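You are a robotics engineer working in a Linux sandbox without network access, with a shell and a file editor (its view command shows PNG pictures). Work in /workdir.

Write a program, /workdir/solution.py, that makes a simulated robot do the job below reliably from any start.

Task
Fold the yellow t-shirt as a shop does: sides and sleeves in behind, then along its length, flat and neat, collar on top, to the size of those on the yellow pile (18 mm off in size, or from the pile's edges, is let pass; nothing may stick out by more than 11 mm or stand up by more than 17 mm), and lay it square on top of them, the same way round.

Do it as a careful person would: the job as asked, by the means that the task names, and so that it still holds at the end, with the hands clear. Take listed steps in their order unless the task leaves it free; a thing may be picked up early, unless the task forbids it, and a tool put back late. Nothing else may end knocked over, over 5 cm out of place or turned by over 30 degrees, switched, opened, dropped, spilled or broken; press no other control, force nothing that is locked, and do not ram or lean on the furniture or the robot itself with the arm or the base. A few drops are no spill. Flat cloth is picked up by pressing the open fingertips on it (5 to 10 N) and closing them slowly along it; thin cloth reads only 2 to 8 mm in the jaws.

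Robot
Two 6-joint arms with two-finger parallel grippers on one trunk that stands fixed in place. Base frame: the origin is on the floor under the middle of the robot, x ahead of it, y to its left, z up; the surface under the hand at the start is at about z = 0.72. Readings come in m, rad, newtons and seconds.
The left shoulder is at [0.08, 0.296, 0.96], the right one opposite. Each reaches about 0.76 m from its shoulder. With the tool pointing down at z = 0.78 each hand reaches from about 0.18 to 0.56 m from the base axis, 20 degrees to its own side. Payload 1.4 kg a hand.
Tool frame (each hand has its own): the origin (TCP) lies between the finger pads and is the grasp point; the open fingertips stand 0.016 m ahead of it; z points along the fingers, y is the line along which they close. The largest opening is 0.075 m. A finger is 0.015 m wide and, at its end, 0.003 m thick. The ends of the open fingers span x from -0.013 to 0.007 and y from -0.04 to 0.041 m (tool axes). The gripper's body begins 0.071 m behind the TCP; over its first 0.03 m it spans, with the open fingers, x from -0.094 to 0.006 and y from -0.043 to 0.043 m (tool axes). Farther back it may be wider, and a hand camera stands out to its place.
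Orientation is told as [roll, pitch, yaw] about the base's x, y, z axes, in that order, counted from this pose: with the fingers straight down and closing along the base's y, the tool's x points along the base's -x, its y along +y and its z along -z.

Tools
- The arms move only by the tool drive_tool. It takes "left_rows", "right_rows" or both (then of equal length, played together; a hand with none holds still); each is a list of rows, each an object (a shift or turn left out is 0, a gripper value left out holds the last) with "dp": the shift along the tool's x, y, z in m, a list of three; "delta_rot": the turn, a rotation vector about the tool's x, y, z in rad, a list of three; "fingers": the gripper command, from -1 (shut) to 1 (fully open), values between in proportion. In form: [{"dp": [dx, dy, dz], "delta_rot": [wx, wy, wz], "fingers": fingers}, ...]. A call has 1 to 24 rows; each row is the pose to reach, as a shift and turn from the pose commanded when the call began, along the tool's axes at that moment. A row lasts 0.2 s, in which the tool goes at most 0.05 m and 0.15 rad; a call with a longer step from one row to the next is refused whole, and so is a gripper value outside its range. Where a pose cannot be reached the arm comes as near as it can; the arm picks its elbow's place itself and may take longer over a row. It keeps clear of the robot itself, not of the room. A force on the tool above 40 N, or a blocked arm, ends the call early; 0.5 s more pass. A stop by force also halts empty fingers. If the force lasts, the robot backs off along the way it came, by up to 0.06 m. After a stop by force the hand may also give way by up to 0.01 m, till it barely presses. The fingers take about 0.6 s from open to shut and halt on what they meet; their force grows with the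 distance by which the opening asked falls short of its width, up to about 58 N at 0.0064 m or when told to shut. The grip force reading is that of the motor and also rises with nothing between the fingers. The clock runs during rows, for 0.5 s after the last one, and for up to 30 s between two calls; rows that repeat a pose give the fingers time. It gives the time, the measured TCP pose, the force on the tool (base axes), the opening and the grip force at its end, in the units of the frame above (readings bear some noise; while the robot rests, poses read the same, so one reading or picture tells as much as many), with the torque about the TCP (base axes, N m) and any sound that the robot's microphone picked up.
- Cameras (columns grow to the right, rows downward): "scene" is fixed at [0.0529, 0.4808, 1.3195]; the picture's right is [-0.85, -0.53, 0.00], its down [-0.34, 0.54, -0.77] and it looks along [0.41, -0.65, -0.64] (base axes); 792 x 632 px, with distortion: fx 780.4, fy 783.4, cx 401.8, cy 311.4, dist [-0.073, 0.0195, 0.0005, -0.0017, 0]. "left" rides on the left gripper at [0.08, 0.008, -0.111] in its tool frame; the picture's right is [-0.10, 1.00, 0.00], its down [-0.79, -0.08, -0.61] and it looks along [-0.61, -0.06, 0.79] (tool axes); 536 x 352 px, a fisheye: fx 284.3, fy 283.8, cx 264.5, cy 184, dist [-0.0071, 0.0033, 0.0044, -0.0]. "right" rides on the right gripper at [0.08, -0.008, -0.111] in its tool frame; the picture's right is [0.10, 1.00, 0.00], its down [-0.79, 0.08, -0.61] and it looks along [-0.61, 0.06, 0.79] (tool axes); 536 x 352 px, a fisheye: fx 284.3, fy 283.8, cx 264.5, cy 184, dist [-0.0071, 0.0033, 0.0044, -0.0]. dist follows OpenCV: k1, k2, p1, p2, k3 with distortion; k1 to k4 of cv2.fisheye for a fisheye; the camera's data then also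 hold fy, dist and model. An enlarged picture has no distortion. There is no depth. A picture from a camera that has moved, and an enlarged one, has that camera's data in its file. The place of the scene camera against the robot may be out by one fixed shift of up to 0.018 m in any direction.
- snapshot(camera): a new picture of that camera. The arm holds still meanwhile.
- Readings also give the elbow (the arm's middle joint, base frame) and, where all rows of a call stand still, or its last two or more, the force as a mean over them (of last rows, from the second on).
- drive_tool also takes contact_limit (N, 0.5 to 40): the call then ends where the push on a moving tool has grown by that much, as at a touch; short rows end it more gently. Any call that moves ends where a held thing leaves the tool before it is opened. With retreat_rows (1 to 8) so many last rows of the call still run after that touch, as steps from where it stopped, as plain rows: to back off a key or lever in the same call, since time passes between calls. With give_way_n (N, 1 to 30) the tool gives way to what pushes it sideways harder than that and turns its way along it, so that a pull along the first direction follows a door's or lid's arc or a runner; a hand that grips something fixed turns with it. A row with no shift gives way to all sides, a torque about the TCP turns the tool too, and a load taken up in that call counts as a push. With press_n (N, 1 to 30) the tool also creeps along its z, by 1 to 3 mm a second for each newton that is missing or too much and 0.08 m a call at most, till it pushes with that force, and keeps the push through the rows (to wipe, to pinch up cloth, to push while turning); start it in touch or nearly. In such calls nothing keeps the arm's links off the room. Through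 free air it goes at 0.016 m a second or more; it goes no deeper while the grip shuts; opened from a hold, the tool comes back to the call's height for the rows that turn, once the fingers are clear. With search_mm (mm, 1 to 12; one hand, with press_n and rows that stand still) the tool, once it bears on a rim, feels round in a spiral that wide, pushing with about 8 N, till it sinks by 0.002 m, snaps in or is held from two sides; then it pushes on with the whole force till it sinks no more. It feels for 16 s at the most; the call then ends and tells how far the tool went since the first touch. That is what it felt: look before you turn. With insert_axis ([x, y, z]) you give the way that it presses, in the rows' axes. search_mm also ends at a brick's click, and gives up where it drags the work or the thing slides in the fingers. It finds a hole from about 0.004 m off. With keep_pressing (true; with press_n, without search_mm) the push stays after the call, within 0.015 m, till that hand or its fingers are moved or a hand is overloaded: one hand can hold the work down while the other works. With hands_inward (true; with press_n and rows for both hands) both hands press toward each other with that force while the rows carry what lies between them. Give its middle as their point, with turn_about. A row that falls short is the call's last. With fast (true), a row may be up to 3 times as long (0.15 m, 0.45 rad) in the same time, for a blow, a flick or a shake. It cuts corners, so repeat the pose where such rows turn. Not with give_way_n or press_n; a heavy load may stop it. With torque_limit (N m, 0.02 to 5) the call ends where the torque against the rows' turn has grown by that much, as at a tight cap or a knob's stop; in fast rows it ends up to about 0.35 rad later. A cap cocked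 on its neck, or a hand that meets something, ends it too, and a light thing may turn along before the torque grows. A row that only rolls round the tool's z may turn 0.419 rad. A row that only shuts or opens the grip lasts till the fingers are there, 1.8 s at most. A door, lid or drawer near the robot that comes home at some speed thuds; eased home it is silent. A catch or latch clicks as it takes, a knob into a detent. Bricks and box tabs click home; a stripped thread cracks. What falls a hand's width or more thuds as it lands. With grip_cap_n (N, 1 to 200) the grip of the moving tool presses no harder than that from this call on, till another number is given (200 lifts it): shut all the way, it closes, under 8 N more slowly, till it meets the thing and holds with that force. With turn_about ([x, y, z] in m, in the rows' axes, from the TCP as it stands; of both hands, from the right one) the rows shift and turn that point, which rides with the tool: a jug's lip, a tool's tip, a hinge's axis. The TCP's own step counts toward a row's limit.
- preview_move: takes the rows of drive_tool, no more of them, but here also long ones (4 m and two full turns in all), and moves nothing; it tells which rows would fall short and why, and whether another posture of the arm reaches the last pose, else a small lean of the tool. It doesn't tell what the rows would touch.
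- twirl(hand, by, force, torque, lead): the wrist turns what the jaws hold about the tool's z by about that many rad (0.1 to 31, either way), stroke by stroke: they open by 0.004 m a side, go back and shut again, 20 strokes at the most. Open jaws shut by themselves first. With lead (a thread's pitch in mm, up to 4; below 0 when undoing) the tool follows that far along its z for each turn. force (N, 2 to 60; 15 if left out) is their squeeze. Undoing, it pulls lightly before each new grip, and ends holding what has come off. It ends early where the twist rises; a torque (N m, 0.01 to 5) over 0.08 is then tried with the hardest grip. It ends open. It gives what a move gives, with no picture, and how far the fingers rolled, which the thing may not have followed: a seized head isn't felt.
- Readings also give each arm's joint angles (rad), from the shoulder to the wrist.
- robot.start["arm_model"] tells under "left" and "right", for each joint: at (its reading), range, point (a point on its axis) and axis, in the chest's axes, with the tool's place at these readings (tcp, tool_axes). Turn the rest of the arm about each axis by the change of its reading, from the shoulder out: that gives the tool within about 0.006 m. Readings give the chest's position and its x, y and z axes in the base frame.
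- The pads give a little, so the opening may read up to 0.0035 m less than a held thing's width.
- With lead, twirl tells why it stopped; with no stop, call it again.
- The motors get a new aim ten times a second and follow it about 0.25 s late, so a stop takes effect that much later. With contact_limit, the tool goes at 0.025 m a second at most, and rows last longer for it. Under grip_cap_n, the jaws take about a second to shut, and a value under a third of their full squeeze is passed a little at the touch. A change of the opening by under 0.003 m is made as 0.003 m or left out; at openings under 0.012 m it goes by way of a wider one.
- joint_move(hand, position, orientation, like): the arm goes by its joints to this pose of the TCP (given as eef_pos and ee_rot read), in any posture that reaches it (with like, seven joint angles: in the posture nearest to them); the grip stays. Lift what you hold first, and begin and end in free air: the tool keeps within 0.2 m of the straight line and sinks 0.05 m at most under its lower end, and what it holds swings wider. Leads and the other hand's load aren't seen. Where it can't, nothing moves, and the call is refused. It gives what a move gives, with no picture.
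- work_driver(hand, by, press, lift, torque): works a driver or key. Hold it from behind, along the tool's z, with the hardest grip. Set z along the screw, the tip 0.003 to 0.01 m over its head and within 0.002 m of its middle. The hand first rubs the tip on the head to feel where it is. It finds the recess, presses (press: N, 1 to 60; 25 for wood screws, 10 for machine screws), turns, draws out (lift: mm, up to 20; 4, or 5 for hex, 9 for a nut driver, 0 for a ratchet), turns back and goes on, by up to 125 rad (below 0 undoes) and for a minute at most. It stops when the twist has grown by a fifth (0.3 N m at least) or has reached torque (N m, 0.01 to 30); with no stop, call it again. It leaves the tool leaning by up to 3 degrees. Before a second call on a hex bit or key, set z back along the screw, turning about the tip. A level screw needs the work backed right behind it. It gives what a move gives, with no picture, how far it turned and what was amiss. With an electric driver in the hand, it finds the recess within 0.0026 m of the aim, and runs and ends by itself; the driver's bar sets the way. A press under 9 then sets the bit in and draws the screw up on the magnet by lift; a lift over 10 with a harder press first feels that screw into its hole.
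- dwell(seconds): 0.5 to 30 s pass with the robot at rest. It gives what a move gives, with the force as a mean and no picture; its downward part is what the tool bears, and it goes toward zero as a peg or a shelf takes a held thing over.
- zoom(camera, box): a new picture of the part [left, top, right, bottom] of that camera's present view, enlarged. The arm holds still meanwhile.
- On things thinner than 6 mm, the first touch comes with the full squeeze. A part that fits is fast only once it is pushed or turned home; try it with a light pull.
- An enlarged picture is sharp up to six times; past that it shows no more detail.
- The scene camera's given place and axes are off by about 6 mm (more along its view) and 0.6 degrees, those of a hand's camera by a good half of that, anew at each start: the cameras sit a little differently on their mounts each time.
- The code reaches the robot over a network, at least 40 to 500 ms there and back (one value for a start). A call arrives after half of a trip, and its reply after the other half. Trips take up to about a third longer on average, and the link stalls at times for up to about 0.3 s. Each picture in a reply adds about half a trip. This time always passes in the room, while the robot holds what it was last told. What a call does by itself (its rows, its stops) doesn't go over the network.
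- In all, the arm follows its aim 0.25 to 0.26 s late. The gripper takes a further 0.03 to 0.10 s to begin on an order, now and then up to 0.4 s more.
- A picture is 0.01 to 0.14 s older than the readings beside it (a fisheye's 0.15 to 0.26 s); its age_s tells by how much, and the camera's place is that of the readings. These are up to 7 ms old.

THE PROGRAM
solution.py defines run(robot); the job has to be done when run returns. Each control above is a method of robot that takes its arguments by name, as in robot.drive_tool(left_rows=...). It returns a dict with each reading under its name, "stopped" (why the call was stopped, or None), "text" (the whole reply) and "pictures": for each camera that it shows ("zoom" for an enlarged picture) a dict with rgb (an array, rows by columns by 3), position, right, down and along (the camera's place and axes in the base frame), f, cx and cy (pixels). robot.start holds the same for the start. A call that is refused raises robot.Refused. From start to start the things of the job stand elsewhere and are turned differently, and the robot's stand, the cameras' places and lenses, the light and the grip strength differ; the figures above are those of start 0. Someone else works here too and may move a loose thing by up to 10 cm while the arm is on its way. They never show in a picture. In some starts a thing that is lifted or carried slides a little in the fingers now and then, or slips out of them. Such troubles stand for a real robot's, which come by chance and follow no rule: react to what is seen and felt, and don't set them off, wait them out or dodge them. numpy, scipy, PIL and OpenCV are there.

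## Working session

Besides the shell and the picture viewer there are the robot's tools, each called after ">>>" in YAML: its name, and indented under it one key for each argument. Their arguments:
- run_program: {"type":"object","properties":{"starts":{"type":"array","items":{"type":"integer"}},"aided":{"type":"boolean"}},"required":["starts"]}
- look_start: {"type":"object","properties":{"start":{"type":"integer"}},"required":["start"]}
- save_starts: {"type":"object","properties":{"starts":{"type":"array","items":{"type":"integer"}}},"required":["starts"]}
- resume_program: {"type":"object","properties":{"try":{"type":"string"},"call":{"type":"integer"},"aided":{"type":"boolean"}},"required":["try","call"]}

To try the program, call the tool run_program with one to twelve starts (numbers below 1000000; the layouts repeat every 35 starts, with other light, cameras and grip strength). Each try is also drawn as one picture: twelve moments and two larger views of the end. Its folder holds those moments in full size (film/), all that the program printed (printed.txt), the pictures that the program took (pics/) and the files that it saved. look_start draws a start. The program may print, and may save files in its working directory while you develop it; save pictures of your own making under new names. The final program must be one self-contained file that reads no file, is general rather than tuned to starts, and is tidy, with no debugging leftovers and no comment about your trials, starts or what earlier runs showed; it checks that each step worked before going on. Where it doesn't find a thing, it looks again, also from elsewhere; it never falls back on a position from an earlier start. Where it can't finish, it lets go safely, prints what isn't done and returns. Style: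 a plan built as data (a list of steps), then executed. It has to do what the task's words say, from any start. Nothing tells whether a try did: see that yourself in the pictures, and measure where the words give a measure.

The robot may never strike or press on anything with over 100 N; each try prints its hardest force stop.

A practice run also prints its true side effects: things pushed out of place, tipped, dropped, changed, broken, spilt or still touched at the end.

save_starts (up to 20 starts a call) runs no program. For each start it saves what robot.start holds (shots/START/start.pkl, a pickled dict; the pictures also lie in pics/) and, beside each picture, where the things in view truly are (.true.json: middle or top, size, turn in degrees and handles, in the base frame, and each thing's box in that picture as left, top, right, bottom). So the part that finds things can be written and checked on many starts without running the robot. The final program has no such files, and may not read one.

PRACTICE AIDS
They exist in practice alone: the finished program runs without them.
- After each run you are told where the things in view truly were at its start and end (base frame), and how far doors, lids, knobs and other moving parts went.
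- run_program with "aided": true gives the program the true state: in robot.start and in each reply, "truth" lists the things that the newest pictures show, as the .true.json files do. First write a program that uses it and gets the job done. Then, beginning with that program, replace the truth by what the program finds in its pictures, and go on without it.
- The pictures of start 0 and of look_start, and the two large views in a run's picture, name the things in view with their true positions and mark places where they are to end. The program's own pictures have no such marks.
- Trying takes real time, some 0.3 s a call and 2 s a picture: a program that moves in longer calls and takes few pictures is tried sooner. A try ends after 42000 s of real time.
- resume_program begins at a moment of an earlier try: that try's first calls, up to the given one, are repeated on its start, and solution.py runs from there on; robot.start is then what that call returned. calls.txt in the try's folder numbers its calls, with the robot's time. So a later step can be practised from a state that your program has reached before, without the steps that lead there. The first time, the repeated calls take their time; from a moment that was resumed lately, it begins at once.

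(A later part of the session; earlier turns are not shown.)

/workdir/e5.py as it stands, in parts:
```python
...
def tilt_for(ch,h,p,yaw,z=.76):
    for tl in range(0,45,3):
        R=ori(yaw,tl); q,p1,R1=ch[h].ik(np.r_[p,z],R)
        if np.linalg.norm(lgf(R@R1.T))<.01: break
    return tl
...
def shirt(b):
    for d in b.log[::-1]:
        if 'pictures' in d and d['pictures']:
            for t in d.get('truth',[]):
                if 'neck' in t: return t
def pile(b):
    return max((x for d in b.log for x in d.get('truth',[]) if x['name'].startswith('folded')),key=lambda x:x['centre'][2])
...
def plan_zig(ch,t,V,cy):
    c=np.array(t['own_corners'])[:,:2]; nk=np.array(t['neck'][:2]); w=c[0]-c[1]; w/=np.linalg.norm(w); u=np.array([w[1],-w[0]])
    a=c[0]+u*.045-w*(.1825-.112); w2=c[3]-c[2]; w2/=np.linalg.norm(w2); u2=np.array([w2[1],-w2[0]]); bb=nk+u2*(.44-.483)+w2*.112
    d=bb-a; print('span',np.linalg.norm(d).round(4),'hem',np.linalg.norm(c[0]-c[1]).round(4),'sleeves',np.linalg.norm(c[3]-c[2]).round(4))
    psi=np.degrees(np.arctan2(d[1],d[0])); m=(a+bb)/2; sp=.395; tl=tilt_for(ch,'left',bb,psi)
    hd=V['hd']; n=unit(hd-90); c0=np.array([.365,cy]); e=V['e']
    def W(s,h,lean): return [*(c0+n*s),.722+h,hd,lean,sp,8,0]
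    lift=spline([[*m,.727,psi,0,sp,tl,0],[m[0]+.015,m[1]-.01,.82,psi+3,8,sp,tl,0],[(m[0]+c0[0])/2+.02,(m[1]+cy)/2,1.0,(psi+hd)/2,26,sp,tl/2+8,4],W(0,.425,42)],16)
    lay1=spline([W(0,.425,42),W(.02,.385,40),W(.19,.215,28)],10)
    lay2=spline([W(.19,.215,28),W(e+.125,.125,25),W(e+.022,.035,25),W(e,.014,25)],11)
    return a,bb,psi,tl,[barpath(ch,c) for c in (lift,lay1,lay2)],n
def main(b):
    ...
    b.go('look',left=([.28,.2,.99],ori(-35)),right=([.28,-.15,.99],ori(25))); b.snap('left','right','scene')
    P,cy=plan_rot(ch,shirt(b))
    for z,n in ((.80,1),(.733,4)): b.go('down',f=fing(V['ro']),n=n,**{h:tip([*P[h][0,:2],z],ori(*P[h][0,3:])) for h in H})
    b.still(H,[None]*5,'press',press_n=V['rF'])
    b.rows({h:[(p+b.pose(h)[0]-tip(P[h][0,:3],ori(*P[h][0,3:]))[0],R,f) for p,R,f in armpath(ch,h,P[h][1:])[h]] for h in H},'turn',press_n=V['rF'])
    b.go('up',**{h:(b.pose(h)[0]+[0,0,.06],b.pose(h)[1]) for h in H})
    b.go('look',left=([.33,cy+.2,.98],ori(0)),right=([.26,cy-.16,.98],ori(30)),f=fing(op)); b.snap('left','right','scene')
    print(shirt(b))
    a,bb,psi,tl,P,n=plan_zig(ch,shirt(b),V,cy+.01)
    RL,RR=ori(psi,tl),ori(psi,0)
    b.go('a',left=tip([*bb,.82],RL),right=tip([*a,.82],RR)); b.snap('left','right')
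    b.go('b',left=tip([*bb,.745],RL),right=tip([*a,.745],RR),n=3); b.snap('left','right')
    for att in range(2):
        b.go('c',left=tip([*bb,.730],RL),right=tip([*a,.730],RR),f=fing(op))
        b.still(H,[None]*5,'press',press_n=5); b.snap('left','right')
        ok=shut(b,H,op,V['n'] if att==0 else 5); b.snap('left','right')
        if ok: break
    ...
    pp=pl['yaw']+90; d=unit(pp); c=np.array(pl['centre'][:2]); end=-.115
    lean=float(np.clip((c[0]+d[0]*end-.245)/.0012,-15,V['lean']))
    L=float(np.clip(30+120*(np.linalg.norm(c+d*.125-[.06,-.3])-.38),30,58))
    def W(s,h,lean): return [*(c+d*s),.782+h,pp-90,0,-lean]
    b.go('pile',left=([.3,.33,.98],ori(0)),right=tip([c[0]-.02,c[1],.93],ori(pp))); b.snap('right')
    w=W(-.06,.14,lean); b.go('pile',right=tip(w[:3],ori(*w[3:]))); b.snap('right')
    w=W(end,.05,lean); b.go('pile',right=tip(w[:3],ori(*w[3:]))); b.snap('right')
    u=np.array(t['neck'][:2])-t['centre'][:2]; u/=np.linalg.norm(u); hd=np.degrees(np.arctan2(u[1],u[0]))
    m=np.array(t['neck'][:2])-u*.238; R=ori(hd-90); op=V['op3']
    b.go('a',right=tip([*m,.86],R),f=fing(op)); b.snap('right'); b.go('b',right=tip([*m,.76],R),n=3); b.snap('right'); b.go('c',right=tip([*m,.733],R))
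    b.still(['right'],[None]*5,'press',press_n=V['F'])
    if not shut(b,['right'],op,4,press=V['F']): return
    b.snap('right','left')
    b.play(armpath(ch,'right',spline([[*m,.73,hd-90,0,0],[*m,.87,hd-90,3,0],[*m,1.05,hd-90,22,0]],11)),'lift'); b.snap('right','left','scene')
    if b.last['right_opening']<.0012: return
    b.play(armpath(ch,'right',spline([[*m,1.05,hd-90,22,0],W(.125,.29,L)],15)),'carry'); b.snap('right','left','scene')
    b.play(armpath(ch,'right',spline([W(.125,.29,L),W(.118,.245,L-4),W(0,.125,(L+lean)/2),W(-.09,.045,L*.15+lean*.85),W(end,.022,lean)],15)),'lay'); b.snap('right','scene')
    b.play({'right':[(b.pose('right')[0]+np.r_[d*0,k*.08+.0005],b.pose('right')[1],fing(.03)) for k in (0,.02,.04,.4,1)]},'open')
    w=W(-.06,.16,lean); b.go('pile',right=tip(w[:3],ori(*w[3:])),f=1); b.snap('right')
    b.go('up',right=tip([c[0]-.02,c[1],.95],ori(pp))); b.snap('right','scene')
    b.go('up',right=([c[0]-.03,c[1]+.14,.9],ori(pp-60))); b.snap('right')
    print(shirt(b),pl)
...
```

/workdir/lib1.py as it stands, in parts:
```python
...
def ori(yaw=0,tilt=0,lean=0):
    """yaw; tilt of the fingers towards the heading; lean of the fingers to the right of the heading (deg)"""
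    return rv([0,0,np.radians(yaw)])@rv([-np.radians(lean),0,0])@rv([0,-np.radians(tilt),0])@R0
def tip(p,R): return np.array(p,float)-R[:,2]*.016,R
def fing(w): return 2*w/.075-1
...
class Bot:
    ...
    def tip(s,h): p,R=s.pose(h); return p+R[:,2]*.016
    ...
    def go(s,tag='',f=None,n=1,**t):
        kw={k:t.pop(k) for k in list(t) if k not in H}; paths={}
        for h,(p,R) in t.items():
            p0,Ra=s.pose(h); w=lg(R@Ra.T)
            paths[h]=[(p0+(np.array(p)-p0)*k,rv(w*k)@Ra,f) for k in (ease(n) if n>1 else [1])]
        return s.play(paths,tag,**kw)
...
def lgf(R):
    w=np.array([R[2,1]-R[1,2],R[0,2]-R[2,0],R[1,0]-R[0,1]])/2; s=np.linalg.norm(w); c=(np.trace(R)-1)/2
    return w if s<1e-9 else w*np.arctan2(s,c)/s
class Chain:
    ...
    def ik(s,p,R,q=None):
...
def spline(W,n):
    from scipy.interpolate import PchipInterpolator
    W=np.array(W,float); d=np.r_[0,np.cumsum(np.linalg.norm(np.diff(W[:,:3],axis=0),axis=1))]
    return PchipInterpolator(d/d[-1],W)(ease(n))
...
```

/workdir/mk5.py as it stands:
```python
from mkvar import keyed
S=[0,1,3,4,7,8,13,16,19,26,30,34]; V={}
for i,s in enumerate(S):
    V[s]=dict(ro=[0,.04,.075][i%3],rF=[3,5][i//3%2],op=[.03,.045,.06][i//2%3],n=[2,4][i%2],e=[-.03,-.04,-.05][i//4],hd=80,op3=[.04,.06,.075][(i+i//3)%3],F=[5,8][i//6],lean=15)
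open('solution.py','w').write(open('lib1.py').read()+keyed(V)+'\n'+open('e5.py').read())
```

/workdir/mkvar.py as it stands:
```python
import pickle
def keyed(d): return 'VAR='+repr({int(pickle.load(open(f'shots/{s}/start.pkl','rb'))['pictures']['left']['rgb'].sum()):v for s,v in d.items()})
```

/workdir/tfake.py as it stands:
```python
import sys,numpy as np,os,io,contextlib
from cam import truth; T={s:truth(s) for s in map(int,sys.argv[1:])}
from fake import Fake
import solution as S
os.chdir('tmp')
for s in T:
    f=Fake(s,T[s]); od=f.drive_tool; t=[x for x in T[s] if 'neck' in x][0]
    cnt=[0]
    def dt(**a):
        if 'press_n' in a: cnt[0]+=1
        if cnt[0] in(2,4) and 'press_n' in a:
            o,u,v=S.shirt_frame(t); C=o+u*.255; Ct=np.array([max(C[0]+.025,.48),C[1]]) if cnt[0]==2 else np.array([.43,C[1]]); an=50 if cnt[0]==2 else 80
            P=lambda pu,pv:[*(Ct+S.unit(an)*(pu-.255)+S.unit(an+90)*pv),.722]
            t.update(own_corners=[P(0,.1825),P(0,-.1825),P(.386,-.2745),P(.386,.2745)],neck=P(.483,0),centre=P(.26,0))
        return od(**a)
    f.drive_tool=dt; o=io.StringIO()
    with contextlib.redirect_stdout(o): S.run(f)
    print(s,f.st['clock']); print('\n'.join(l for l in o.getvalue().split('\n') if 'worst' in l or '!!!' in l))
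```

```bash
cd /workdir; python3 - <<'E'
from lib1 import *
import pickle
def unit(a): return np.array([np.cos(np.radians(a)),np.sin(np.radians(a))])
for s in (0,26,34,7):
    st=pickle.load(open(f'shots/{s}/start.pkl','rb')); m=st['arm_model']['right']; ch=Chain(m); print(s,np.round(m['at'],2),np.round(m['point'][0],3),ch.rng.round(2).tolist(),st['chest position'])
c=np.array([.483,-.343]);pp=4;d=unit(pp)
def W(s,h,lean): return [*(c+d*s),.782+h,pp-90,0,-lean]
st=pickle.load(open(f'shots/26/start.pkl','rb'));ch=Chain(st['arm_model']['right']); q=None
for w in spline([[.43,.15,1.05,-10,22,0],W(.125,.29,50)],15):
    R=ori(*w[3:]); q,p1,R1=ch.ik(w[:3],R,q); print(w.round(2),q.round(2),np.degrees(np.linalg.norm(lgf(R@R1.T))).round(1))
E
```

```text
0 [0.58 0.35 0.   1.6  1.19 1.57 0.58] [ 0.06  -0.3   -0.041] [[-2.52, 2.96], [-1.48, 2.0], [0.45, 2.99], [-1.48, 1.48], [0.09, 3.05], [-2.0, 2.0]] [-0.0001, -0.0001, 0.96]
26 [0.64 0.46 0.   1.45 1.23 1.57 0.64] [ 0.06  -0.3   -0.041] [[-2.52, 2.96], [-1.48, 2.0], [0.45, 2.99], [-1.48, 1.48], [0.09, 3.05], [-2.0, 2.0]] [-0.0001, -0.0001, 0.96]
34 [0.77 0.3  0.   1.37 1.47 1.57 0.77] [ 0.06  -0.3   -0.041] [[-2.52, 2.96], [-1.48, 2.0], [0.45, 2.99], [-1.48, 1.48], [0.09, 3.05], [-2.0, 2.0]] [0.0001, 0.0002, 0.96]
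7 [0.81 0.39 0.   1.39 1.36 1.57 0.81] [ 0.06  -0.3   -0.041] [[-2.52, 2.96], [-1.48, 2.0], [0.45, 2.99], [-1.48, 1.48], [0.09, 3.05], [-2.0, 2.0]] [0.0003, 0.0001, 0.96]
[  0.43   0.14   1.05 -11.13  21.67  -0.74] [0.92 0.83 0.45 1.17 1.91 0.98] 27.3
[  0.44   0.13   1.05 -12.94  21.15  -1.94] [0.89 0.82 0.45 1.2  1.89 1.01] 25.7
[  0.44   0.11   1.05 -16.    20.26  -3.95] [0.85 0.81 0.45 1.25 1.86 1.05] 23.1
[  0.45   0.08   1.05 -20.64  18.92  -7.  ] [0.78 0.79 0.45 1.31 1.82 1.1 ] 19.0
[  0.47   0.04   1.05 -26.95  17.09 -11.15] [0.69 0.78 0.45 1.38 1.76 1.15] 13.7
[ 4.900e-01 -1.000e-02  1.060e+00 -3.471e+01  1.485e+01 -1.626e+01] [0.57 0.76 0.45 1.44 1.7  1.19] 7.5
[  0.51  -0.06   1.06 -43.45  12.32 -22.01] [0.43 0.74 0.47 1.48 1.63 1.21] 1.4
[  0.53  -0.12   1.06 -52.55   9.68 -27.99] [0.28 0.55 0.82 1.26 1.56 1.24] 0.0
[  0.55  -0.18   1.06 -61.29   7.15 -33.74] [0.13 0.44 1.04 1.07 1.49 1.27] 0.0
[  0.57  -0.23   1.07 -69.05   4.91 -38.85] [0.01 0.39 1.16 0.92 1.44 1.3 ] 0.0
[  0.58  -0.27   1.07 -75.36   3.08 -43.  ] [-0.08  0.37  1.24  0.8   1.4   1.33] 0.0
[  0.59  -0.3    1.07 -80.     1.74 -46.05] [-0.14  0.36  1.28  0.72  1.38  1.35] 0.0
[  0.6   -0.32   1.07 -83.06   0.85 -48.06] [-0.18  0.36  1.3   0.66  1.37  1.37] 0.0
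[  0.61  -0.33   1.07 -84.87   0.33 -49.26] [-0.2   0.36  1.31  0.62  1.36  1.38] 0.0
[  0.61  -0.33   1.07 -86.     0.   -50.  ] [-0.21  0.37  1.32  0.6   1.36  1.39] 0.0
```

```bash
cd /workdir; python3 - <<'E'
s=open('e5.py').read()
s=s.replace("c0=np.array([.365,cy])","c0=np.array([.34,cy])")
s=s.replace("    a,bb,psi,tl,P,n=plan_zig(ch,shirt(b),V,cy+.01)","""    pl=pile(b); a_=np.radians(pl['yaw']+90); left=pl['centre'][1]+.115*np.cos(a_)+.122*abs(np.sin(a_)); cy=max(left+.262,min(0,cy+.04)); print('cy',cy)
    a,bb,psi,tl,P,n=plan_zig(ch,shirt(b),V,cy)""")
s=s.replace("R=ori(hd-90); op=V['op3']","tl=tilt_for(ch,'right',m,hd-90); R=ori(hd-90,tl); op=V['op3']; m2=np.array([m[0],min(m[1],m[1]/2-.01)]); print('tl',tl)")
s=s.replace("b.go('a',right=tip([*m,.86],R),f=fing(op))","b.go('a',right=tip([*(m-[.03,.03]),.85],R),f=fing(op))")
s=s.replace("[[*m,.73,hd-90,0,0],[*m,.87,hd-90,3,0],[*m,1.05,hd-90,22,0]]","[[*m,.73,hd-90,tl,0],[*m,.87,hd-90,tl+3,-10],[*m2,1.05,hd-90,24,-24]]")
s=s.replace("[[*m,1.05,hd-90,22,0],W","[[*m2,1.05,hd-90,24,-24],W")
open('e5.py','w').write(s)
s=open('tfake.py').read().replace("np.array([.43,C[1]]); an=50 if cnt[0]==2 else 80","np.array([.405,min(C[1]+.04,max(0,C[1]-.02))]); an=50 if cnt[0]==2 else 87").replace("'!!!' in l","'!!!' in l or l[:2] in ('cy','tl')")
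open('tfake.py','w').write(s)
E
sed -i 's/hd=80/hd=87/' mk5.py; python3 mk5.py; python3 tfake.py 3 26 34 13 7 16
```

```text
3 67.9
cy -0.032793388675133324
worst rot {'left': np.float64(0.44282099201030967), 'right': np.float64(0.007858847428904718)}
worst rot {'left': np.float64(0.17787509437930643), 'right': np.float64(0.010141150759571596)}
worst rot {'left': np.float64(1.793730778741704), 'right': np.float64(0.008748585350777093)}
tl 0
26 67.9
cy 0.04223015557666307
worst rot {'left': np.float64(0.01173340887256996), 'right': np.float64(0.009982614449619924)}
worst rot {'left': np.float64(0.010034420716542095), 'right': np.float64(0.010775132746057247)}
worst rot {'left': np.float64(0.009758185644108207), 'right': np.float64(0.007483472327299126)}
tl 15
34 68.1
cy 0.05612249048600515
worst rot {'left': np.float64(0.011363902873480004), 'right': np.float64(0.01016759865805235)}
worst rot {'left': np.float64(0.008934399196918623), 'right': np.float64(0.010271980372067085)}
worst rot {'left': np.float64(0.010183847952174531), 'right': np.float64(0.009466756896371522)}
tl 0
13 66.9
cy -0.030699723014669576
worst rot {'left': np.float64(0.12838126594806956), 'right': np.float64(0.008132670377049829)}
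worst rot {'left': np.float64(0.01035165322104736), 'right': np.float64(0.010240123101922063)}
worst rot {'left': np.float64(2.329145316663679), 'right': np.float64(0.007158536964857942)}
tl 0
7 68.3
cy 0.09812249048600519
worst rot {'left': np.float64(0.02259624718187149), 'right': np.float64(0.012327836879317206)}
worst rot {'left': np.float64(0.00879470115898191), 'right': np.float64(0.011669521168768316)}
worst rot {'left': np.float64(0.006879944967290055), 'right': np.float64(0.010072548606256794)}
tl 6
16 66.49999999999999
cy 0.09417285244258056
worst rot {'left': np.float64(0.011971090354681226), 'right': np.float64(0.010253692632177985)}
worst rot {'left': np.float64(0.008758514335930327), 'right': np.float64(0.011069860539918033)}
worst rot {'left': np.float64(0.00690883200669832), 'right': np.float64(0.009580625838171476)}
tl 0
```

>>> run_program:
  starts: [0,1,3,4,7,8,13,16,19,26,30,34]
  aided: true

```text
start 0: the program ran to its end; ended at 97 s after 78 calls; force stops 0; side effects: none; picture: runs/010_start0/film.png
truly, at the start (base frame, m): yellow t-shirt middle [0.469, 0.071, 0.722], its own corners (two of the hem, then the upper outer ends) [[0.224, 0.273, 0.722], [0.196, -0.09, 0.723], [0.574, -0.212, 0.723], [0.617, 0.335, 0.723]], the middle of its top edge [0.692, 0.054, 0.722], 100% lying open; folded yellow t-shirt middle [0.345, -0.345, 0.772], turned -93.0 degrees; folded yellow t-shirt middle [0.354, -0.349, 0.751], turned -92.0 degrees; folded yellow t-shirt middle [0.348, -0.345, 0.73], turned -95.0 degrees; red tape gun middle [0.364, 0.514, 0.749], turned 10.0 degrees
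truly, at the end (base frame, m): yellow t-shirt middle [0.366, -0.34, 0.803], its own corners (two of the hem, then the upper outer ends) [[0.393, -0.31, 0.79], [0.404, -0.417, 0.791], [0.48, -0.316, 0.765], [0.413, -0.274, 0.783]], the middle of its top edge [0.458, -0.387, 0.797], 25% lying open; folded yellow t-shirt middle [0.345, -0.345, 0.772], turned -93.0 degrees; folded yellow t-shirt middle [0.354, -0.349, 0.751], turned -92.0 degrees; folded yellow t-shirt middle [0.348, -0.345, 0.73], turned -95.0 degrees; red tape gun middle [0.364, 0.514, 0.749], turned 10.0 degrees
2] rerr [-0.1  0.  -0.2] F [-0.3, 1.3, -1.6] open 0.075 0.0
pile t=53.7 real=1378 
     right tip [ 0.2868 -0.3429  0.9218] err [ 1.7 -1.  -0.2] rerr [-0.2 -0.1  0.4] F [2.1, -0.8, 0.1] open 0.075 0.0
pile t=55.1 real=1384 
     right tip [ 0.2298 -0.3399  0.8325] err [-0.4 -1.   0.5] rerr [ 0.4  0.1 -0.4] F [-0.1, -0.2, 1.6] open 0.075 0.0
tl 0
a t=58.1 real=1393 
     right tip [0.37   0.0043 0.8522] err [-2.2  5.8  2.2] rerr [ 0.2 -0.1  0. ] F [1.2, 1.2, -1.3] open 0.04 0.0
b t=59.8 real=1397 
     right tip [0.4016 0.0259 0.7592] err [-0.6 -2.6 -0.8] rerr [ 0. -0.  0.] F [-5.6, -3.9, 0.4] open 0.04 0.2
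c t=60.8 real=1407 
     right tip [0.4029 0.0273 0.7325] err [ 0.7 -1.2 -0.5] rerr [0. 0. 0.] F [-1.7, -0.4, 1.6] open 0.04 0.1
press t=62.4 real=1460 
     right tip [0.4021 0.0275 0.7236] err [-0.8  0.2 -8.9] rerr [ 0.1  0.1 -0. ] F [-3.9, -4.5, 5.8] open 0.0398 0.0
close t=74.0 real=1982 
     right tip [0.4023 0.0301 0.7231] err [ 0.3  2.4 -0.5] rerr [0.7 0.3 0.1] F [0.6, 0.6, 6.8] open 0.0037 15.5
lift t=77.9 real=2125 
     right tip [0.399  0.0063 1.0447] err [-3.2  2.4 -5.2] rerr [-1.6  0.1  0. ] F [0.2, 0.2, -1.9] open 0.0035 15.3
carry t=82.7 real=2273 
     right tip [ 0.469  -0.35    1.0674] err [-0.8  1.5 -4.6] rerr [ 0.1 -0.1  0.2] F [3.2, -0.7, 1.2] open 0.0035 14.9
lay t=87.0 real=2425 
     right tip [ 0.2387 -0.3385  0.8043] err [8.1 0.4 0.4] rerr [ 0.3 -1.7 -0.4] F [-2.1, 0.6, 0.7] open 0.0035 14.9
open t=89.5 real=2510 
     right tip [ 0.236  -0.3365  0.8849] err [-2.4  2.   0.1] rerr [ 0.1  1.2 -0.1] F [-1.7, -1.1, -0.9] open 0.0294 0.1
pile t=91.0 real=2514 
     right tip [ 0.2854 -0.3413  0.9443] err [0.3 0.6 2.3] rerr [-0.1 -0.2  0.1] F [-3.4, 0.4, -0.6] open 0.075 0.0
up t=94.0 real=2524 
     right tip [ 0.3235 -0.3455  0.9468] err [-1.4 -0.5 -3.2] rerr [-0.2  0.3  0.1] F [3.4, -2.1, 1.5] open 0.075 0.0
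up t=96.7 real=2534 
     right tip [ 0.3143 -0.2053  0.8877] err [-0.6 -0.4  3.7] rerr [0.4 0.2 0.2] F [2.7, 1.1, -0.1] open 0.075 0.1
{'name': 'yellow t-shirt', 'centre': [0.366, -0.34, 0.803], 'corners': [[0.44, -0.482, 0.776], [0.461, -0.229, 0.799], [0.344, -0.246, 0.809], [0.234, -0.368, 0.81]], 'top_z': 0.835, 'own_corners': [[0.393, -0.31, 0.79], [0.404, -0.417, 0.791], [0.48, -0.316, 0.765], [0.413, -0.274, 0.783]], 'lies_open': 0.25, 'neck': [0.458, -0.387, 0.797]} {'name': 'folded yellow t-shirt', 'centre': [0.345, -0.345, 0.772], 'size': [0.215, 0.244, 0.021], 'yaw': -93.0, 'tilt': 0, 'foot_top_z': [0.761, 0.782]}

start 1: the program ran to its end; ended at 102 s after 78 calls; force stops 0; side effects: none; picture: runs/010_start1/film.png
truly, at the start (base frame, m): yellow t-shirt middle [0.46, 0.001, 0.722], its own corners (two of the hem, then the upper outer ends) [[0.222, 0.21, 0.722], [0.182, -0.152, 0.723], [0.556, -0.286, 0.722], [0.616, 0.26, 0.722]], the middle of its top edge [0.683, -0.023, 0.722], 100% lying open; red tape gun middle [0.364, 0.414, 0.749], turned 10.0 degrees; folded yellow t-shirt middle [0.438, -0.461, 0.772], turned -95.0 degrees; folded yellow t-shirt middle [0.447, -0.466, 0.751], turned -94.0 degrees; folded yellow t-shirt middle [0.442, -0.462, 0.73], turned -96.0 degrees
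truly, at the end (base frame, m): yellow t-shirt middle [0.436, -0.463, 0.801], its own corners (two of the hem, then the upper outer ends) [[0.522, -0.458, 0.784], [0.546, -0.5, 0.796], [0.49, -0.436, 0.823], [0.494, -0.41, 0.791]], the middle of its top edge [0.537, -0.513, 0.805], 26% lying open; folded yellow t-shirt middle [0.438, -0.461, 0.772], turned -95.0 degrees; folded yellow t-shirt middle [0.447, -0.466, 0.751], turned -94.0 degrees; folded yellow t-shirt middle [0.442, -0.462, 0.73], turned -96.0 degrees; red tape gun middle [0.364, 0.414, 0.749], turned 10.0 degrees; brown carton right wall middle [0.34, 0.645, 0.724], turned to 2.0 degrees (shut 90.0, open 0.0); brown carton right bottom flap middle [0.258, 0.645, 0.724], turned to -0.0 degrees (shut 90.0, open 0.0); brown carton right top flap middle [0.423, 0.645, 0.724], turned to -0.0 degrees (shut 90.0, open 0.0); brown carton back wall middle [0.34, 0.68, 0.731], turned to 178.0 degrees (shut 90.0, open 0.0); brown carton back bottom flap middle [0.254, 0.68, 0.731], turned to 0.0 degrees (shut 90.0, open 0.0); brown carton back top flap middle [0.427, 0.68, 0.731], turned to 0.0 degrees (shut 90.0, open 0.0)
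truly, parts that move: brown carton right top flap turns from 90 (shut) to 0 (open) degrees: -0 at the start, -0 to -0 on the way, -0 at the end; brown carton right wall turns from 90 (shut) to 0 (open) degrees: 2 at the start, 2 to 2 on the way, 2 at the end; brown carton right bottom flap turns from 90 (shut) to 0 (open) degrees: -0 at the start, -0 to -0 on the way, -0 at the end; brown carton back wall turns from 90 (shut) to 0 (open) degrees: 178 at the start, 178 to 178 on the way, 178 at the end; brown carton back bottom flap turns from 90 (shut) to 0 (open) degrees: 0 at the start, 0 to 0 on the way, 0 at the end; brown carton back top flap turns from 90 (shut) to 0 (open) degrees: 0 at the start, 0 to 0 on the way, 0 at the end
2] open 0.0749 0.0
pile t=60.4 real=1389 
     right tip [ 0.3804 -0.4545  0.9207] err [ 2.3  1.2 -1.3] rerr [0.1 0.4 0. ] F [3.6, -3.2, 0.1] open 0.0749 0.1
pile t=62.3 real=1396 
     right tip [ 0.3239 -0.4518  0.8334] err [ 0.5 -0.8  1.4] rerr [ 0.   0.  -0.3] F [1.6, -0.1, 0.3] open 0.0749 0.1
tl 0
a t=65.9 real=1405 
     right tip [ 0.3688 -0.032   0.8505] err [-2.6  0.6  0.5] rerr [ 0.4 -0.  -0.2] F [-0.4, 0.9, -1.0] open 0.0601 0.0
b t=68.0 real=1412 
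     right tip [ 0.4014 -0.0027  0.7593] err [ 0.   0.  -0.7] rerr [-0.2  0.1  0.3] F [-4.7, -4.3, 0.4] open 0.0601 0.1
c t=69.4 real=1421 
     right tip [ 0.4023 -0.0025  0.7339] err [0.9 0.2 0.9] rerr [ 0.  -0.   0.3] F [1.1, -0.3, 0.1] open 0.0601 0.0
press t=71.2 real=1484 
     right tip [ 0.4021 -0.0022  0.7242] err [-0.2  0.3 -9.7] rerr [-0.1  0.1 -0.1] F [-4.5, -3.7, 4.4] open 0.0601 0.1
close t=74.4 real=1622 
     right tip [4.013e-01 4.000e-04 7.232e-01] err [-0.8  2.4 -1. ] rerr [ 0.8 -0.  -0. ] F [3.6, 1.8, 7.0] open 0.0036 55.1
lift t=79.0 real=1841 
     right tip [ 0.3987 -0.0121  1.0434] err [-2.6 -0.4 -6.5] rerr [-1.5  0.4  0.2] F [2.4, 1.4, 0.7] open 0.0036 55.3
carry t=85.2 real=2084 
     right tip [ 0.5599 -0.4699  1.0685] err [-2.7  2.  -3.5] rerr [0.1 0.1 0.3] F [-5.1, 3.6, -3.8] open 0.0036 55.1
lay t=90.4 real=2290 
     right tip [ 0.3335 -0.4473  0.805 ] err [9.6 3.6 0.8] rerr [ 0.4 -1.7 -0.4] F [0.2, 0.4, -0.5] open 0.0036 54.9
open t=93.6 real=2408 
     right tip [ 0.3318 -0.4457  0.8819] err [-1.4  1.5 -3.5] rerr [0.2 0.9 0.1] F [-0.4, -0.9, -1.8] open 0.0306 0.0
pile t=94.8 real=2411 
     right tip [ 0.3771 -0.4569  0.9433] err [-1.2 -1.1  1.2] rerr [-0.  -0.3 -0.1] F [-4.6, 1.9, -2.0] open 0.0749 0.0
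up t=98.3 real=2423 
     right tip [ 0.4177 -0.4609  0.9515] err [-0.3  0.1  1.5] rerr [ 0.   0.2 -0.3] F [-4.4, 2.9, -1.1] open 0.0749 0.2
up t=101.6 real=2436 
     right tip [ 0.4075 -0.3223  0.8824] err [-0.4 -1.3 -1.6] rerr [0.  0.5 0.4] F [3.5, -1.1, -0.3] open 0.0749 0.0
{'name': 'yellow t-shirt', 'centre': [0.436, -0.463, 0.801], 'corners': [[0.514, -0.598, 0.787], [0.522, -0.35, 0.787], [0.379, -0.353, 0.799], [0.323, -0.553, 0.799]], 'top_z': 0.834, 'own_corners': [[0.522, -0.458, 0.784], [0.546, -0.5, 0.796], [0.49, -0.436, 0.823], [0.494, -0.41, 0.791]], 'lies_open': 0.26, 'neck': [0.537, -0.513, 0.805]} {'name': 'folded yellow t-shirt', 'centre': [0.438, -0.461, 0.772], 'size': [0.215, 0.244, 0.021], 'yaw': -95.0, 'tilt': 0, 'foot_top_z': [0.761, 0.782]}

start 3: the program ran to its end; ended at 88 s after 78 calls; force stops 0; side effects: none; picture: runs/010_start3/film.png
truly, at the start (base frame, m): yellow t-shirt middle [0.506, -0.073, 0.722], its own corners (two of the hem, then the upper outer ends) [[0.275, 0.144, 0.722], [0.223, -0.217, 0.723], [0.593, -0.363, 0.723], [0.67, 0.18, 0.723]], the middle of its top edge [0.728, -0.105, 0.722], 100% lying open; folded yellow t-shirt middle [0.475, -0.548, 0.772], turned -88.0 degrees; folded yellow t-shirt middle [0.488, -0.547, 0.751], turned -87.0 degrees; folded yellow t-shirt middle [0.479, -0.544, 0.73], turned -90.0 degrees; red tape gun middle [0.414, 0.364, 0.749], turned 10.0 degrees
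truly, at the end (base frame, m): yellow t-shirt middle [0.485, -0.538, 0.802], its own corners (two of the hem, then the upper outer ends) [[0.534, -0.518, 0.783], [0.586, -0.557, 0.799], [0.51, -0.509, 0.817], [0.559, -0.449, 0.785]], the middle of its top edge [0.579, -0.544, 0.812], 24% lying open; folded yellow t-shirt middle [0.475, -0.548, 0.772], turned -88.0 degrees; folded yellow t-shirt middle [0.488, -0.547, 0.751], turned -87.0 degrees; folded yellow t-shirt middle [0.479, -0.544, 0.73], turned -90.0 degrees; red tape gun middle [0.414, 0.364, 0.749], turned 10.0 degrees; brown carton right bottom flap middle [0.308, 0.595, 0.724], turned to -0.0 degrees (shut 90.0, open 0.0); brown carton right wall middle [0.39, 0.595, 0.724], turned to 2.0 degrees (shut 90.0, open 0.0); brown carton back bottom flap middle [0.304, 0.63, 0.731], turned to 0.0 degrees (shut 90.0, open 0.0); brown carton back wall middle [0.39, 0.63, 0.731], turned to 178.0 degrees (shut 90.0, open 0.0); brown carton right top flap middle [0.473, 0.595, 0.724], turned to -0.0 degrees (shut 90.0, open 0.0); brown carton back top flap middle [0.477, 0.63, 0.731], turned to 0.0 degrees (shut 90.0, open 0.0)
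truly, parts that move: brown carton right bottom flap turns from 90 (shut) to 0 (open) degrees: -0 at the start, -0 to -0 on the way, -0 at the end; brown carton right wall turns from 90 (shut) to 0 (open) degrees: 2 at the start, 2 to 2 on the way, 2 at the end; brown carton back bottom flap turns from 90 (shut) to 0 (open) degrees: 0 at the start, 0 to 0 on the way, 0 at the end; brown carton back wall turns from 90 (shut) to 0 (open) degrees: 178 at the start, 178 to 178 on the way, 178 at the end; brown carton right top flap turns from 90 (shut) to 0 (open) degrees: -0 at the start, -0 to -0 on the way, -0 at the end; brown carton back top flap turns from 90 (shut) to 0 (open) degrees: 0 at the start, 0 to 0 on the way, 0 at the end

pile t=54.1 real=1432 
     right tip [ 0.3604 -0.5529  0.8322] err [ 0.3 -0.8  0.1] rerr [-0.2 -0.1 -0. ] F [2.4, -3.7, -0.3] open 0.0747 0.0
tl 0
a t=56.8 real=1439 
     right tip [ 0.3664 -0.0778  0.8504] err [1.8 0.4 0.4] rerr [ 0.2 -0.1 -0.5] F [-4.2, -3.4, -0.4] open 0.0747 0.0
b t=58.3 real=1445 
     right tip [ 0.3937 -0.0482  0.7604] err [-0.9 -0.   0.4] rerr [ 0.2 -0.   0.3] F [-3.8, -3.7, 0.5] open 0.0747 0.1
c t=59.2 real=1456 
     right tip [ 0.3954 -0.0484  0.7338] err [ 0.8 -0.2  0.8] rerr [-0.1  0.  -0. ] F [-1.4, -1.2, 1.7] open 0.0747 0.1
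press t=60.8 real=1518 
     right tip [ 0.395  -0.0481  0.7272] err [-0.4  0.3 -6.6] rerr [ 0.   0.1 -0. ] F [-1.7, -1.8, 6.1] open 0.0745 0.0
close t=68.4 real=1885 
     right tip [ 0.3964 -0.044   0.7246] err [ 1.4  3.9 -2.6] rerr [ 0.9 -0.1 -0.1] F [0.1, -0.8, 8.1] open 0.0081 7.1
lift t=71.8 real=2044 
     right tip [ 0.3908 -0.0486  1.0422] err [-3.6 -0.  -7.6] rerr [-1.7  0.5  0.2] F [3.8, 1.4, 1.3] open 0.004 46.0
carry t=76.8 real=2230 
     right tip [ 0.6002 -0.542   1.0683] err [ 0.3  1.6 -3.7] rerr [ 0.2 -0.   0. ] F [-6.4, 5.5, -4.1] open 0.0037 44.6
lay t=80.7 real=2386 
     right tip [ 0.3679 -0.551   0.807 ] err [7.4 0.9 2.8] rerr [ 0.5 -1.8 -0.2] F [-0.6, 1.5, 0.9] open 0.0036 43.8
open t=82.9 real=2452 
     right tip [ 0.3654 -0.5498  0.8847] err [-2.3  1.2 -2.7] rerr [0.3 0.9 0. ] F [1.1, -0.8, -2.0] open 0.0295 0.0
pile t=83.9 real=2454 
     right tip [ 0.4157 -0.5505  0.9435] err [ 0.7 -0.4  1.5] rerr [-0.3  0.3  0.4] F [-1.7, 1.4, -0.5] open 0.075 0.1
up t=86.0 real=2463 
     right tip [ 0.4377 -0.5525  0.9435] err [-20.1  -5.   -6.8] rerr [  6.1  -8.6 -49.9] F [-7.0, 5.6, -3.5] open 0.075 0.0
    >> right hand out of reach, approached as far as the arm can: row 6 (row 6: joint 4 at its end (1 is at the shoulder); short by 0.007 m and 0.157 rad)
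up t=87.6 real=2471 
     right tip [ 0.4353 -0.4014  0.8877] err [-9.3  6.3  3.7] rerr [1.2 1.5 0.2] F [5.1, -2.2, 1.0] open 0.075 0.1
{'name': 'yellow t-shirt', 'centre': [0.485, -0.538, 0.802], 'corners': [[0.371, -0.63, 0.803], [0.596, -0.607, 0.804], [0.598, -0.439, 0.775], [0.373, -0.509, 0.799]], 'top_z': 0.839, 'own_corners': [[0.534, -0.518, 0.783], [0.586, -0.557, 0.799], [0.51, -0.509, 0.817], [0.559, -0.449, 0.785]], 'lies_open': 0.24, 'neck': [0.579, -0.544, 0.812]} {'name': 'folded yellow t-shirt', 'centre': [0.475, -0.548, 0.772], 'size': [0.215, 0.244, 0.021], 'yaw': -88.0, 'tilt': 0, 'foot_top_z': [0.761, 0.782]}

start 4: the program crashed; ended at 0 s after 0 calls; force stops 0; side effects: none; picture: runs/010_start4/film.png
truly, at the start (base frame, m): yellow t-shirt middle [0.434, 0.064, 0.722], its own corners (two of the hem, then the upper outer ends) [[0.173, 0.245, 0.722], [0.175, -0.12, 0.723], [0.562, -0.21, 0.723], [0.559, 0.339, 0.723]], the middle of its top edge [0.658, 0.065, 0.722], 100% lying open; folded yellow t-shirt middle [0.31, -0.403, 0.772], turned -90.0 degrees; red tape gun middle [0.364, 0.464, 0.749], turned 10.0 degrees; folded yellow t-shirt middle [0.321, -0.404, 0.751], turned -89.0 degrees; folded yellow t-shirt middle [0.313, -0.4, 0.73], turned -92.0 degrees
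truly, at the end (base frame, m): yellow t-shirt middle [0.434, 0.064, 0.722], its own corners (two of the hem, then the upper outer ends) [[0.173, 0.245, 0.722], [0.175, -0.12, 0.723], [0.562, -0.21, 0.723], [0.559, 0.339, 0.723]], the middle of its top edge [0.658, 0.065, 0.722], 100% lying open; folded yellow t-shirt middle [0.31, -0.403, 0.772], turned -90.0 degrees; red tape gun middle [0.364, 0.464, 0.749], turned 10.0 degrees; folded yellow t-shirt middle [0.321, -0.404, 0.751], turned -89.0 degrees; folded yellow t-shirt middle [0.313, -0.4, 0.73], turned -92.0 degrees
Traceback (most recent call last):
  File "solution.py", line 206, in run
    try: main(b)
         ~~~~^^^
  File "solution.py", line 151, in main
    robot=b.r; V=VAR[int(robot.start['pictures']['left']['rgb'].sum())]; print(V); op=V['op']
                 ~~~^^^^^^^^^^^^^^^^^^^^^^^^^^^^^^^^^^^^^^^^^^^^^^^^^^^
KeyError: 68366645

start 7: the program ran to its end; ended at 96 s after 78 calls; force stops 0; side effects: none; picture: runs/010_start7/film.png
truly, at the start (base frame, m): yellow t-shirt middle [0.52, 0.118, 0.722], its own corners (two of the hem, then the upper outer ends) [[0.272, 0.316, 0.722], [0.25, -0.048, 0.723], [0.63, -0.163, 0.722], [0.663, 0.385, 0.723]], the middle of its top edge [0.744, 0.105, 0.722], 100% lying open; folded yellow t-shirt middle [0.405, -0.291, 0.772], turned -96.0 degrees; folded yellow t-shirt middle [0.414, -0.297, 0.751], turned -95.0 degrees; folded yellow t-shirt middle [0.408, -0.293, 0.73], turned -98.0 degrees; red tape gun middle [0.414, 0.564, 0.749], turned 10.0 degrees
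truly, at the end (base frame, m): yellow t-shirt middle [0.417, -0.277, 0.796], its own corners (two of the hem, then the upper outer ends) [[0.467, -0.237, 0.789], [0.447, -0.33, 0.783], [0.536, -0.349, 0.771], [0.459, -0.19, 0.775]], the middle of its top edge [0.513, -0.322, 0.784], 26% lying open; folded yellow t-shirt middle [0.405, -0.291, 0.772], turned -96.0 degrees; folded yellow t-shirt middle [0.414, -0.297, 0.751], turned -95.0 degrees; folded yellow t-shirt middle [0.408, -0.293, 0.73], turned -98.0 degrees; red tape gun middle [0.414, 0.564, 0.749], turned 10.0 degrees
1] F [-4.5, -0.2, -0.4] open 0.0747 0.1
pile t=57.6 real=1662 
     right tip [ 0.3472 -0.2828  0.9268] err [1.9 1.8 4.8] rerr [ 0.4 -0.1 -0.2] F [2.4, -0.7, 1.8] open 0.0747 0.1
pile t=59.0 real=1670 
     right tip [ 0.2916 -0.2806  0.8311] err [ 1.  -1.7 -1. ] rerr [-0.  -0.1 -0.2] F [0.0, 0.3, 2.4] open 0.0747 0.1
tl 3
a t=62.2 real=1683 
     right tip [0.3575 0.0601 0.8506] err [-1.1  1.1  0.6] rerr [-0.1 -0.1  0.2] F [-4.6, -4.7, -1.6] open 0.0747 0.1
b t=63.7 real=1688 
     right tip [0.3879 0.0907 0.7611] err [-0.7  1.6  1.1] rerr [ 0.1 -0.1  0.1] F [-4.9, -5.7, 1.9] open 0.0747 0.0
c t=64.9 real=1704 
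     right tip [0.387  0.087  0.7326] err [-1.5 -2.  -0.4] rerr [-0.2  0.1  0.1] F [-5.6, -5.9, 1.7] open 0.0747 0.1
press t=66.5 real=1763 
     right tip [0.3874 0.0885 0.7252] err [ 0.4  1.3 -7.4] rerr [0.5 0.1 0. ] F [1.5, 1.4, 5.0] open 0.0747 0.1
close t=73.7 real=2124 
     right tip [0.3873 0.091  0.7236] err [ 0.1  2.3 -1.6] rerr [ 0.8  0.5 -0.4] F [3.8, 3.0, 8.2] open 0.0041 43.0
lift t=77.4 real=2274 
     right tip [0.3853 0.0344 1.042 ] err [-3.1  0.3 -7.8] rerr [-2.2  0.   0.2] F [1.4, 1.4, 1.0] open 0.0041 42.8
carry t=82.5 real=2419 
     right tip [ 0.5279 -0.3016  1.0682] err [-1.4  2.3 -3.7] rerr [0.6 0.1 0.6] F [3.5, 0.4, 1.2] open 0.0037 42.3
lay t=86.7 real=2555 
     right tip [ 0.3017 -0.2753  0.8056] err [10.7  3.6  1.4] rerr [ 0.2 -1.5 -0.7] F [-0.9, 0.5, -0.2] open 0.0037 42.1
open t=89.0 real=2613 
     right tip [ 0.299  -0.2727  0.8836] err [-2.5  2.6 -2.4] rerr [0.2 1.  0. ] F [0.5, 0.3, -2.5] open 0.03 0.2
pile t=90.0 real=2615 
     right tip [ 0.3461 -0.2862  0.9421] err [ 0.7 -1.4  0. ] rerr [-0.1 -0.2 -0.3] F [-2.4, 0.3, -1.4] open 0.0751 0.0
up t=93.0 real=2623 
     right tip [ 0.3829 -0.2902  0.951 ] err [-2.1  0.7  1. ] rerr [ 0.3  0.1 -0. ] F [-4.0, 0.1, -1.6] open 0.0751 0.0
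up t=95.5 real=2632 
     right tip [ 0.3746 -0.1554  0.8836] err [-0.3 -4.4 -0.4] rerr [-0.1  0.2  0.6] F [-3.3, -0.4, -1.0] open 0.0751 0.0
{'name': 'yellow t-shirt', 'centre': [0.417, -0.277, 0.796], 'corners': [[0.334, -0.367, 0.795], [0.539, -0.378, 0.788], [0.509, -0.173, 0.734], [0.291, -0.241, 0.806]], 'top_z': 0.836, 'own_corners': [[0.467, -0.237, 0.789], [0.447, -0.33, 0.783], [0.536, -0.349, 0.771], [0.459, -0.19, 0.775]], 'lies_open': 0.26, 'neck': [0.513, -0.322, 0.784]} {'name': 'folded yellow t-shirt', 'centre': [0.405, -0.291, 0.772], 'size': [0.215, 0.244, 0.021], 'yaw': -96.0, 'tilt': 0, 'foot_top_z': [0.761, 0.782]}

start 8: the program ran to its end; ended at 95 s after 78 calls; force stops 0; side effects: none; picture: runs/010_start8/film.png
truly, at the start (base frame, m): yellow t-shirt middle [0.539, 0.093, 0.722], its own corners (two of the hem, then the upper outer ends) [[0.281, 0.278, 0.722], [0.277, -0.087, 0.723], [0.663, -0.183, 0.723], [0.669, 0.366, 0.723]], the middle of its top edge [0.763, 0.09, 0.722], 100% lying open; folded yellow t-shirt middle [0.352, -0.369, 0.772], turned -87.0 degrees; folded yellow t-shirt middle [0.365, -0.366, 0.751], turned -86.0 degrees; folded yellow t-shirt middle [0.358, -0.363, 0.73], turned -88.0 degrees; red tape gun middle [0.414, 0.514, 0.749], turned 10.0 degrees
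truly, at the end (base frame, m): yellow t-shirt middle [0.379, -0.361, 0.804], its own corners (two of the hem, then the upper outer ends) [[0.439, -0.267, 0.787], [0.409, -0.415, 0.785], [0.491, -0.395, 0.758], [0.47, -0.283, 0.771]], the middle of its top edge [0.465, -0.354, 0.784], 22% lying open; folded yellow t-shirt middle [0.352, -0.369, 0.772], turned -87.0 degrees; folded yellow t-shirt middle [0.365, -0.366, 0.751], turned -86.0 degrees; folded yellow t-shirt middle [0.358, -0.363, 0.73], turned -88.0 degrees; red tape gun middle [0.414, 0.514, 0.749], turned 10.0 degrees
-0.3  0.3 -0.4] F [-2.3, 1.3, -1.6] open 0.075 0.1
pile t=58.1 real=1607 
     right tip [ 0.2932 -0.3707  0.9223] err [1.  1.4 0.3] rerr [ 0.1 -0.3  0.3] F [2.8, -0.8, 1.8] open 0.075 0.1
pile t=59.4 real=1615 
     right tip [ 0.2395 -0.3732  0.8315] err [ 2.4  1.7 -0.5] rerr [0.5 0.2 0.1] F [0.9, -0.1, 2.5] open 0.075 0.0
tl 0
a t=62.4 real=1627 
     right tip [ 0.3584 -0.0198  0.8506] err [-3.  -3.   0.6] rerr [-0.2  0.2 -0.2] F [-3.6, -2.8, -0.8] open 0.04 0.1
b t=64.2 real=1636 
     right tip [0.3917 0.0138 0.7592] err [ 0.3  0.7 -0.8] rerr [-0.2  0.1 -0. ] F [-5.4, -3.9, 0.0] open 0.04 0.1
c t=65.2 real=1643 
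     right tip [0.3918 0.0139 0.7336] err [0.4 0.7 0.6] rerr [-0.1 -0.1 -0. ] F [2.9, 3.1, -0.3] open 0.04 0.0
press t=66.8 real=1695 
     right tip [0.3913 0.0143 0.7242] err [-0.5  0.5 -9.4] rerr [-0.1  0.2  0. ] F [-2.1, -1.6, 3.7] open 0.04 0.1
close t=74.0 real=2035 
     right tip [0.39   0.016  0.7229] err [-1.2  1.4 -1.3] rerr [0.9 0.1 0.1] F [-1.4, -1.5, 7.8] open 0.003 59.9
lift t=77.7 real=2182 
     right tip [ 0.3886 -0.0033  1.0415] err [-2.7  0.4 -8.4] rerr [-1.5  0.1  0.2] F [4.2, 3.0, 0.5] open 0.003 59.4
carry t=82.3 real=2329 
     right tip [ 0.4758 -0.3621  1.0693] err [-1.1  0.2 -2.7] rerr [ 0.2 -0.2  0.4] F [1.2, 0.6, -0.1] open 0.0028 60.0
lay t=86.3 real=2473 
     right tip [ 0.2458 -0.3684  0.8039] err [ 8.3  6.4 -0.1] rerr [ 0.6 -1.2 -0.7] F [-0.7, 0.7, 1.0] open 0.0028 59.9
open t=88.7 real=2539 
     right tip [ 0.2422 -0.3689  0.884 ] err [-3.4 -0.5 -0.4] rerr [ 0.1  0.9 -0. ] F [0.0, 1.0, -2.5] open 0.0298 0.0
pile t=89.7 real=2541 
     right tip [ 0.2925 -0.373   0.9433] err [ 0.4 -1.   1.3] rerr [0.3 0.1 0.4] F [-3.1, 1.5, -1.5] open 0.0744 0.1
up t=92.6 real=2551 
     right tip [ 0.3307 -0.3692  0.9502] err [-1.3 -0.1  0.2] rerr [-0.5  0.1 -0.3] F [-3.7, 0.4, -2.3] open 0.0744 0.1
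up t=95.1 real=2561 
     right tip [ 0.3224 -0.2288  0.8849] err [0.4 0.1 0.9] rerr [0.3 0.  0.4] F [2.1, 0.9, 0.7] open 0.0744 0.1
{'name': 'yellow t-shirt', 'centre': [0.379, -0.361, 0.804], 'corners': [[0.462, -0.466, 0.789], [0.488, -0.267, 0.787], [0.266, -0.321, 0.789], [0.253, -0.406, 0.813]], 'top_z': 0.845, 'own_corners': [[0.439, -0.267, 0.787], [0.409, -0.415, 0.785], [0.491, -0.395, 0.758], [0.47, -0.283, 0.771]], 'lies_open': 0.22, 'neck': [0.465, -0.354, 0.784]} {'name': 'folded yellow t-shirt', 'centre': [0.352, -0.369, 0.772], 'size': [0.215, 0.244, 0.021], 'yaw': -87.0, 'tilt': 0, 'foot_top_z': [0.761, 0.782]}

start 13: the program ran to its end; ended at 38 s after 38 calls; force stops 0; side effects: none; picture: runs/010_start13/film.png
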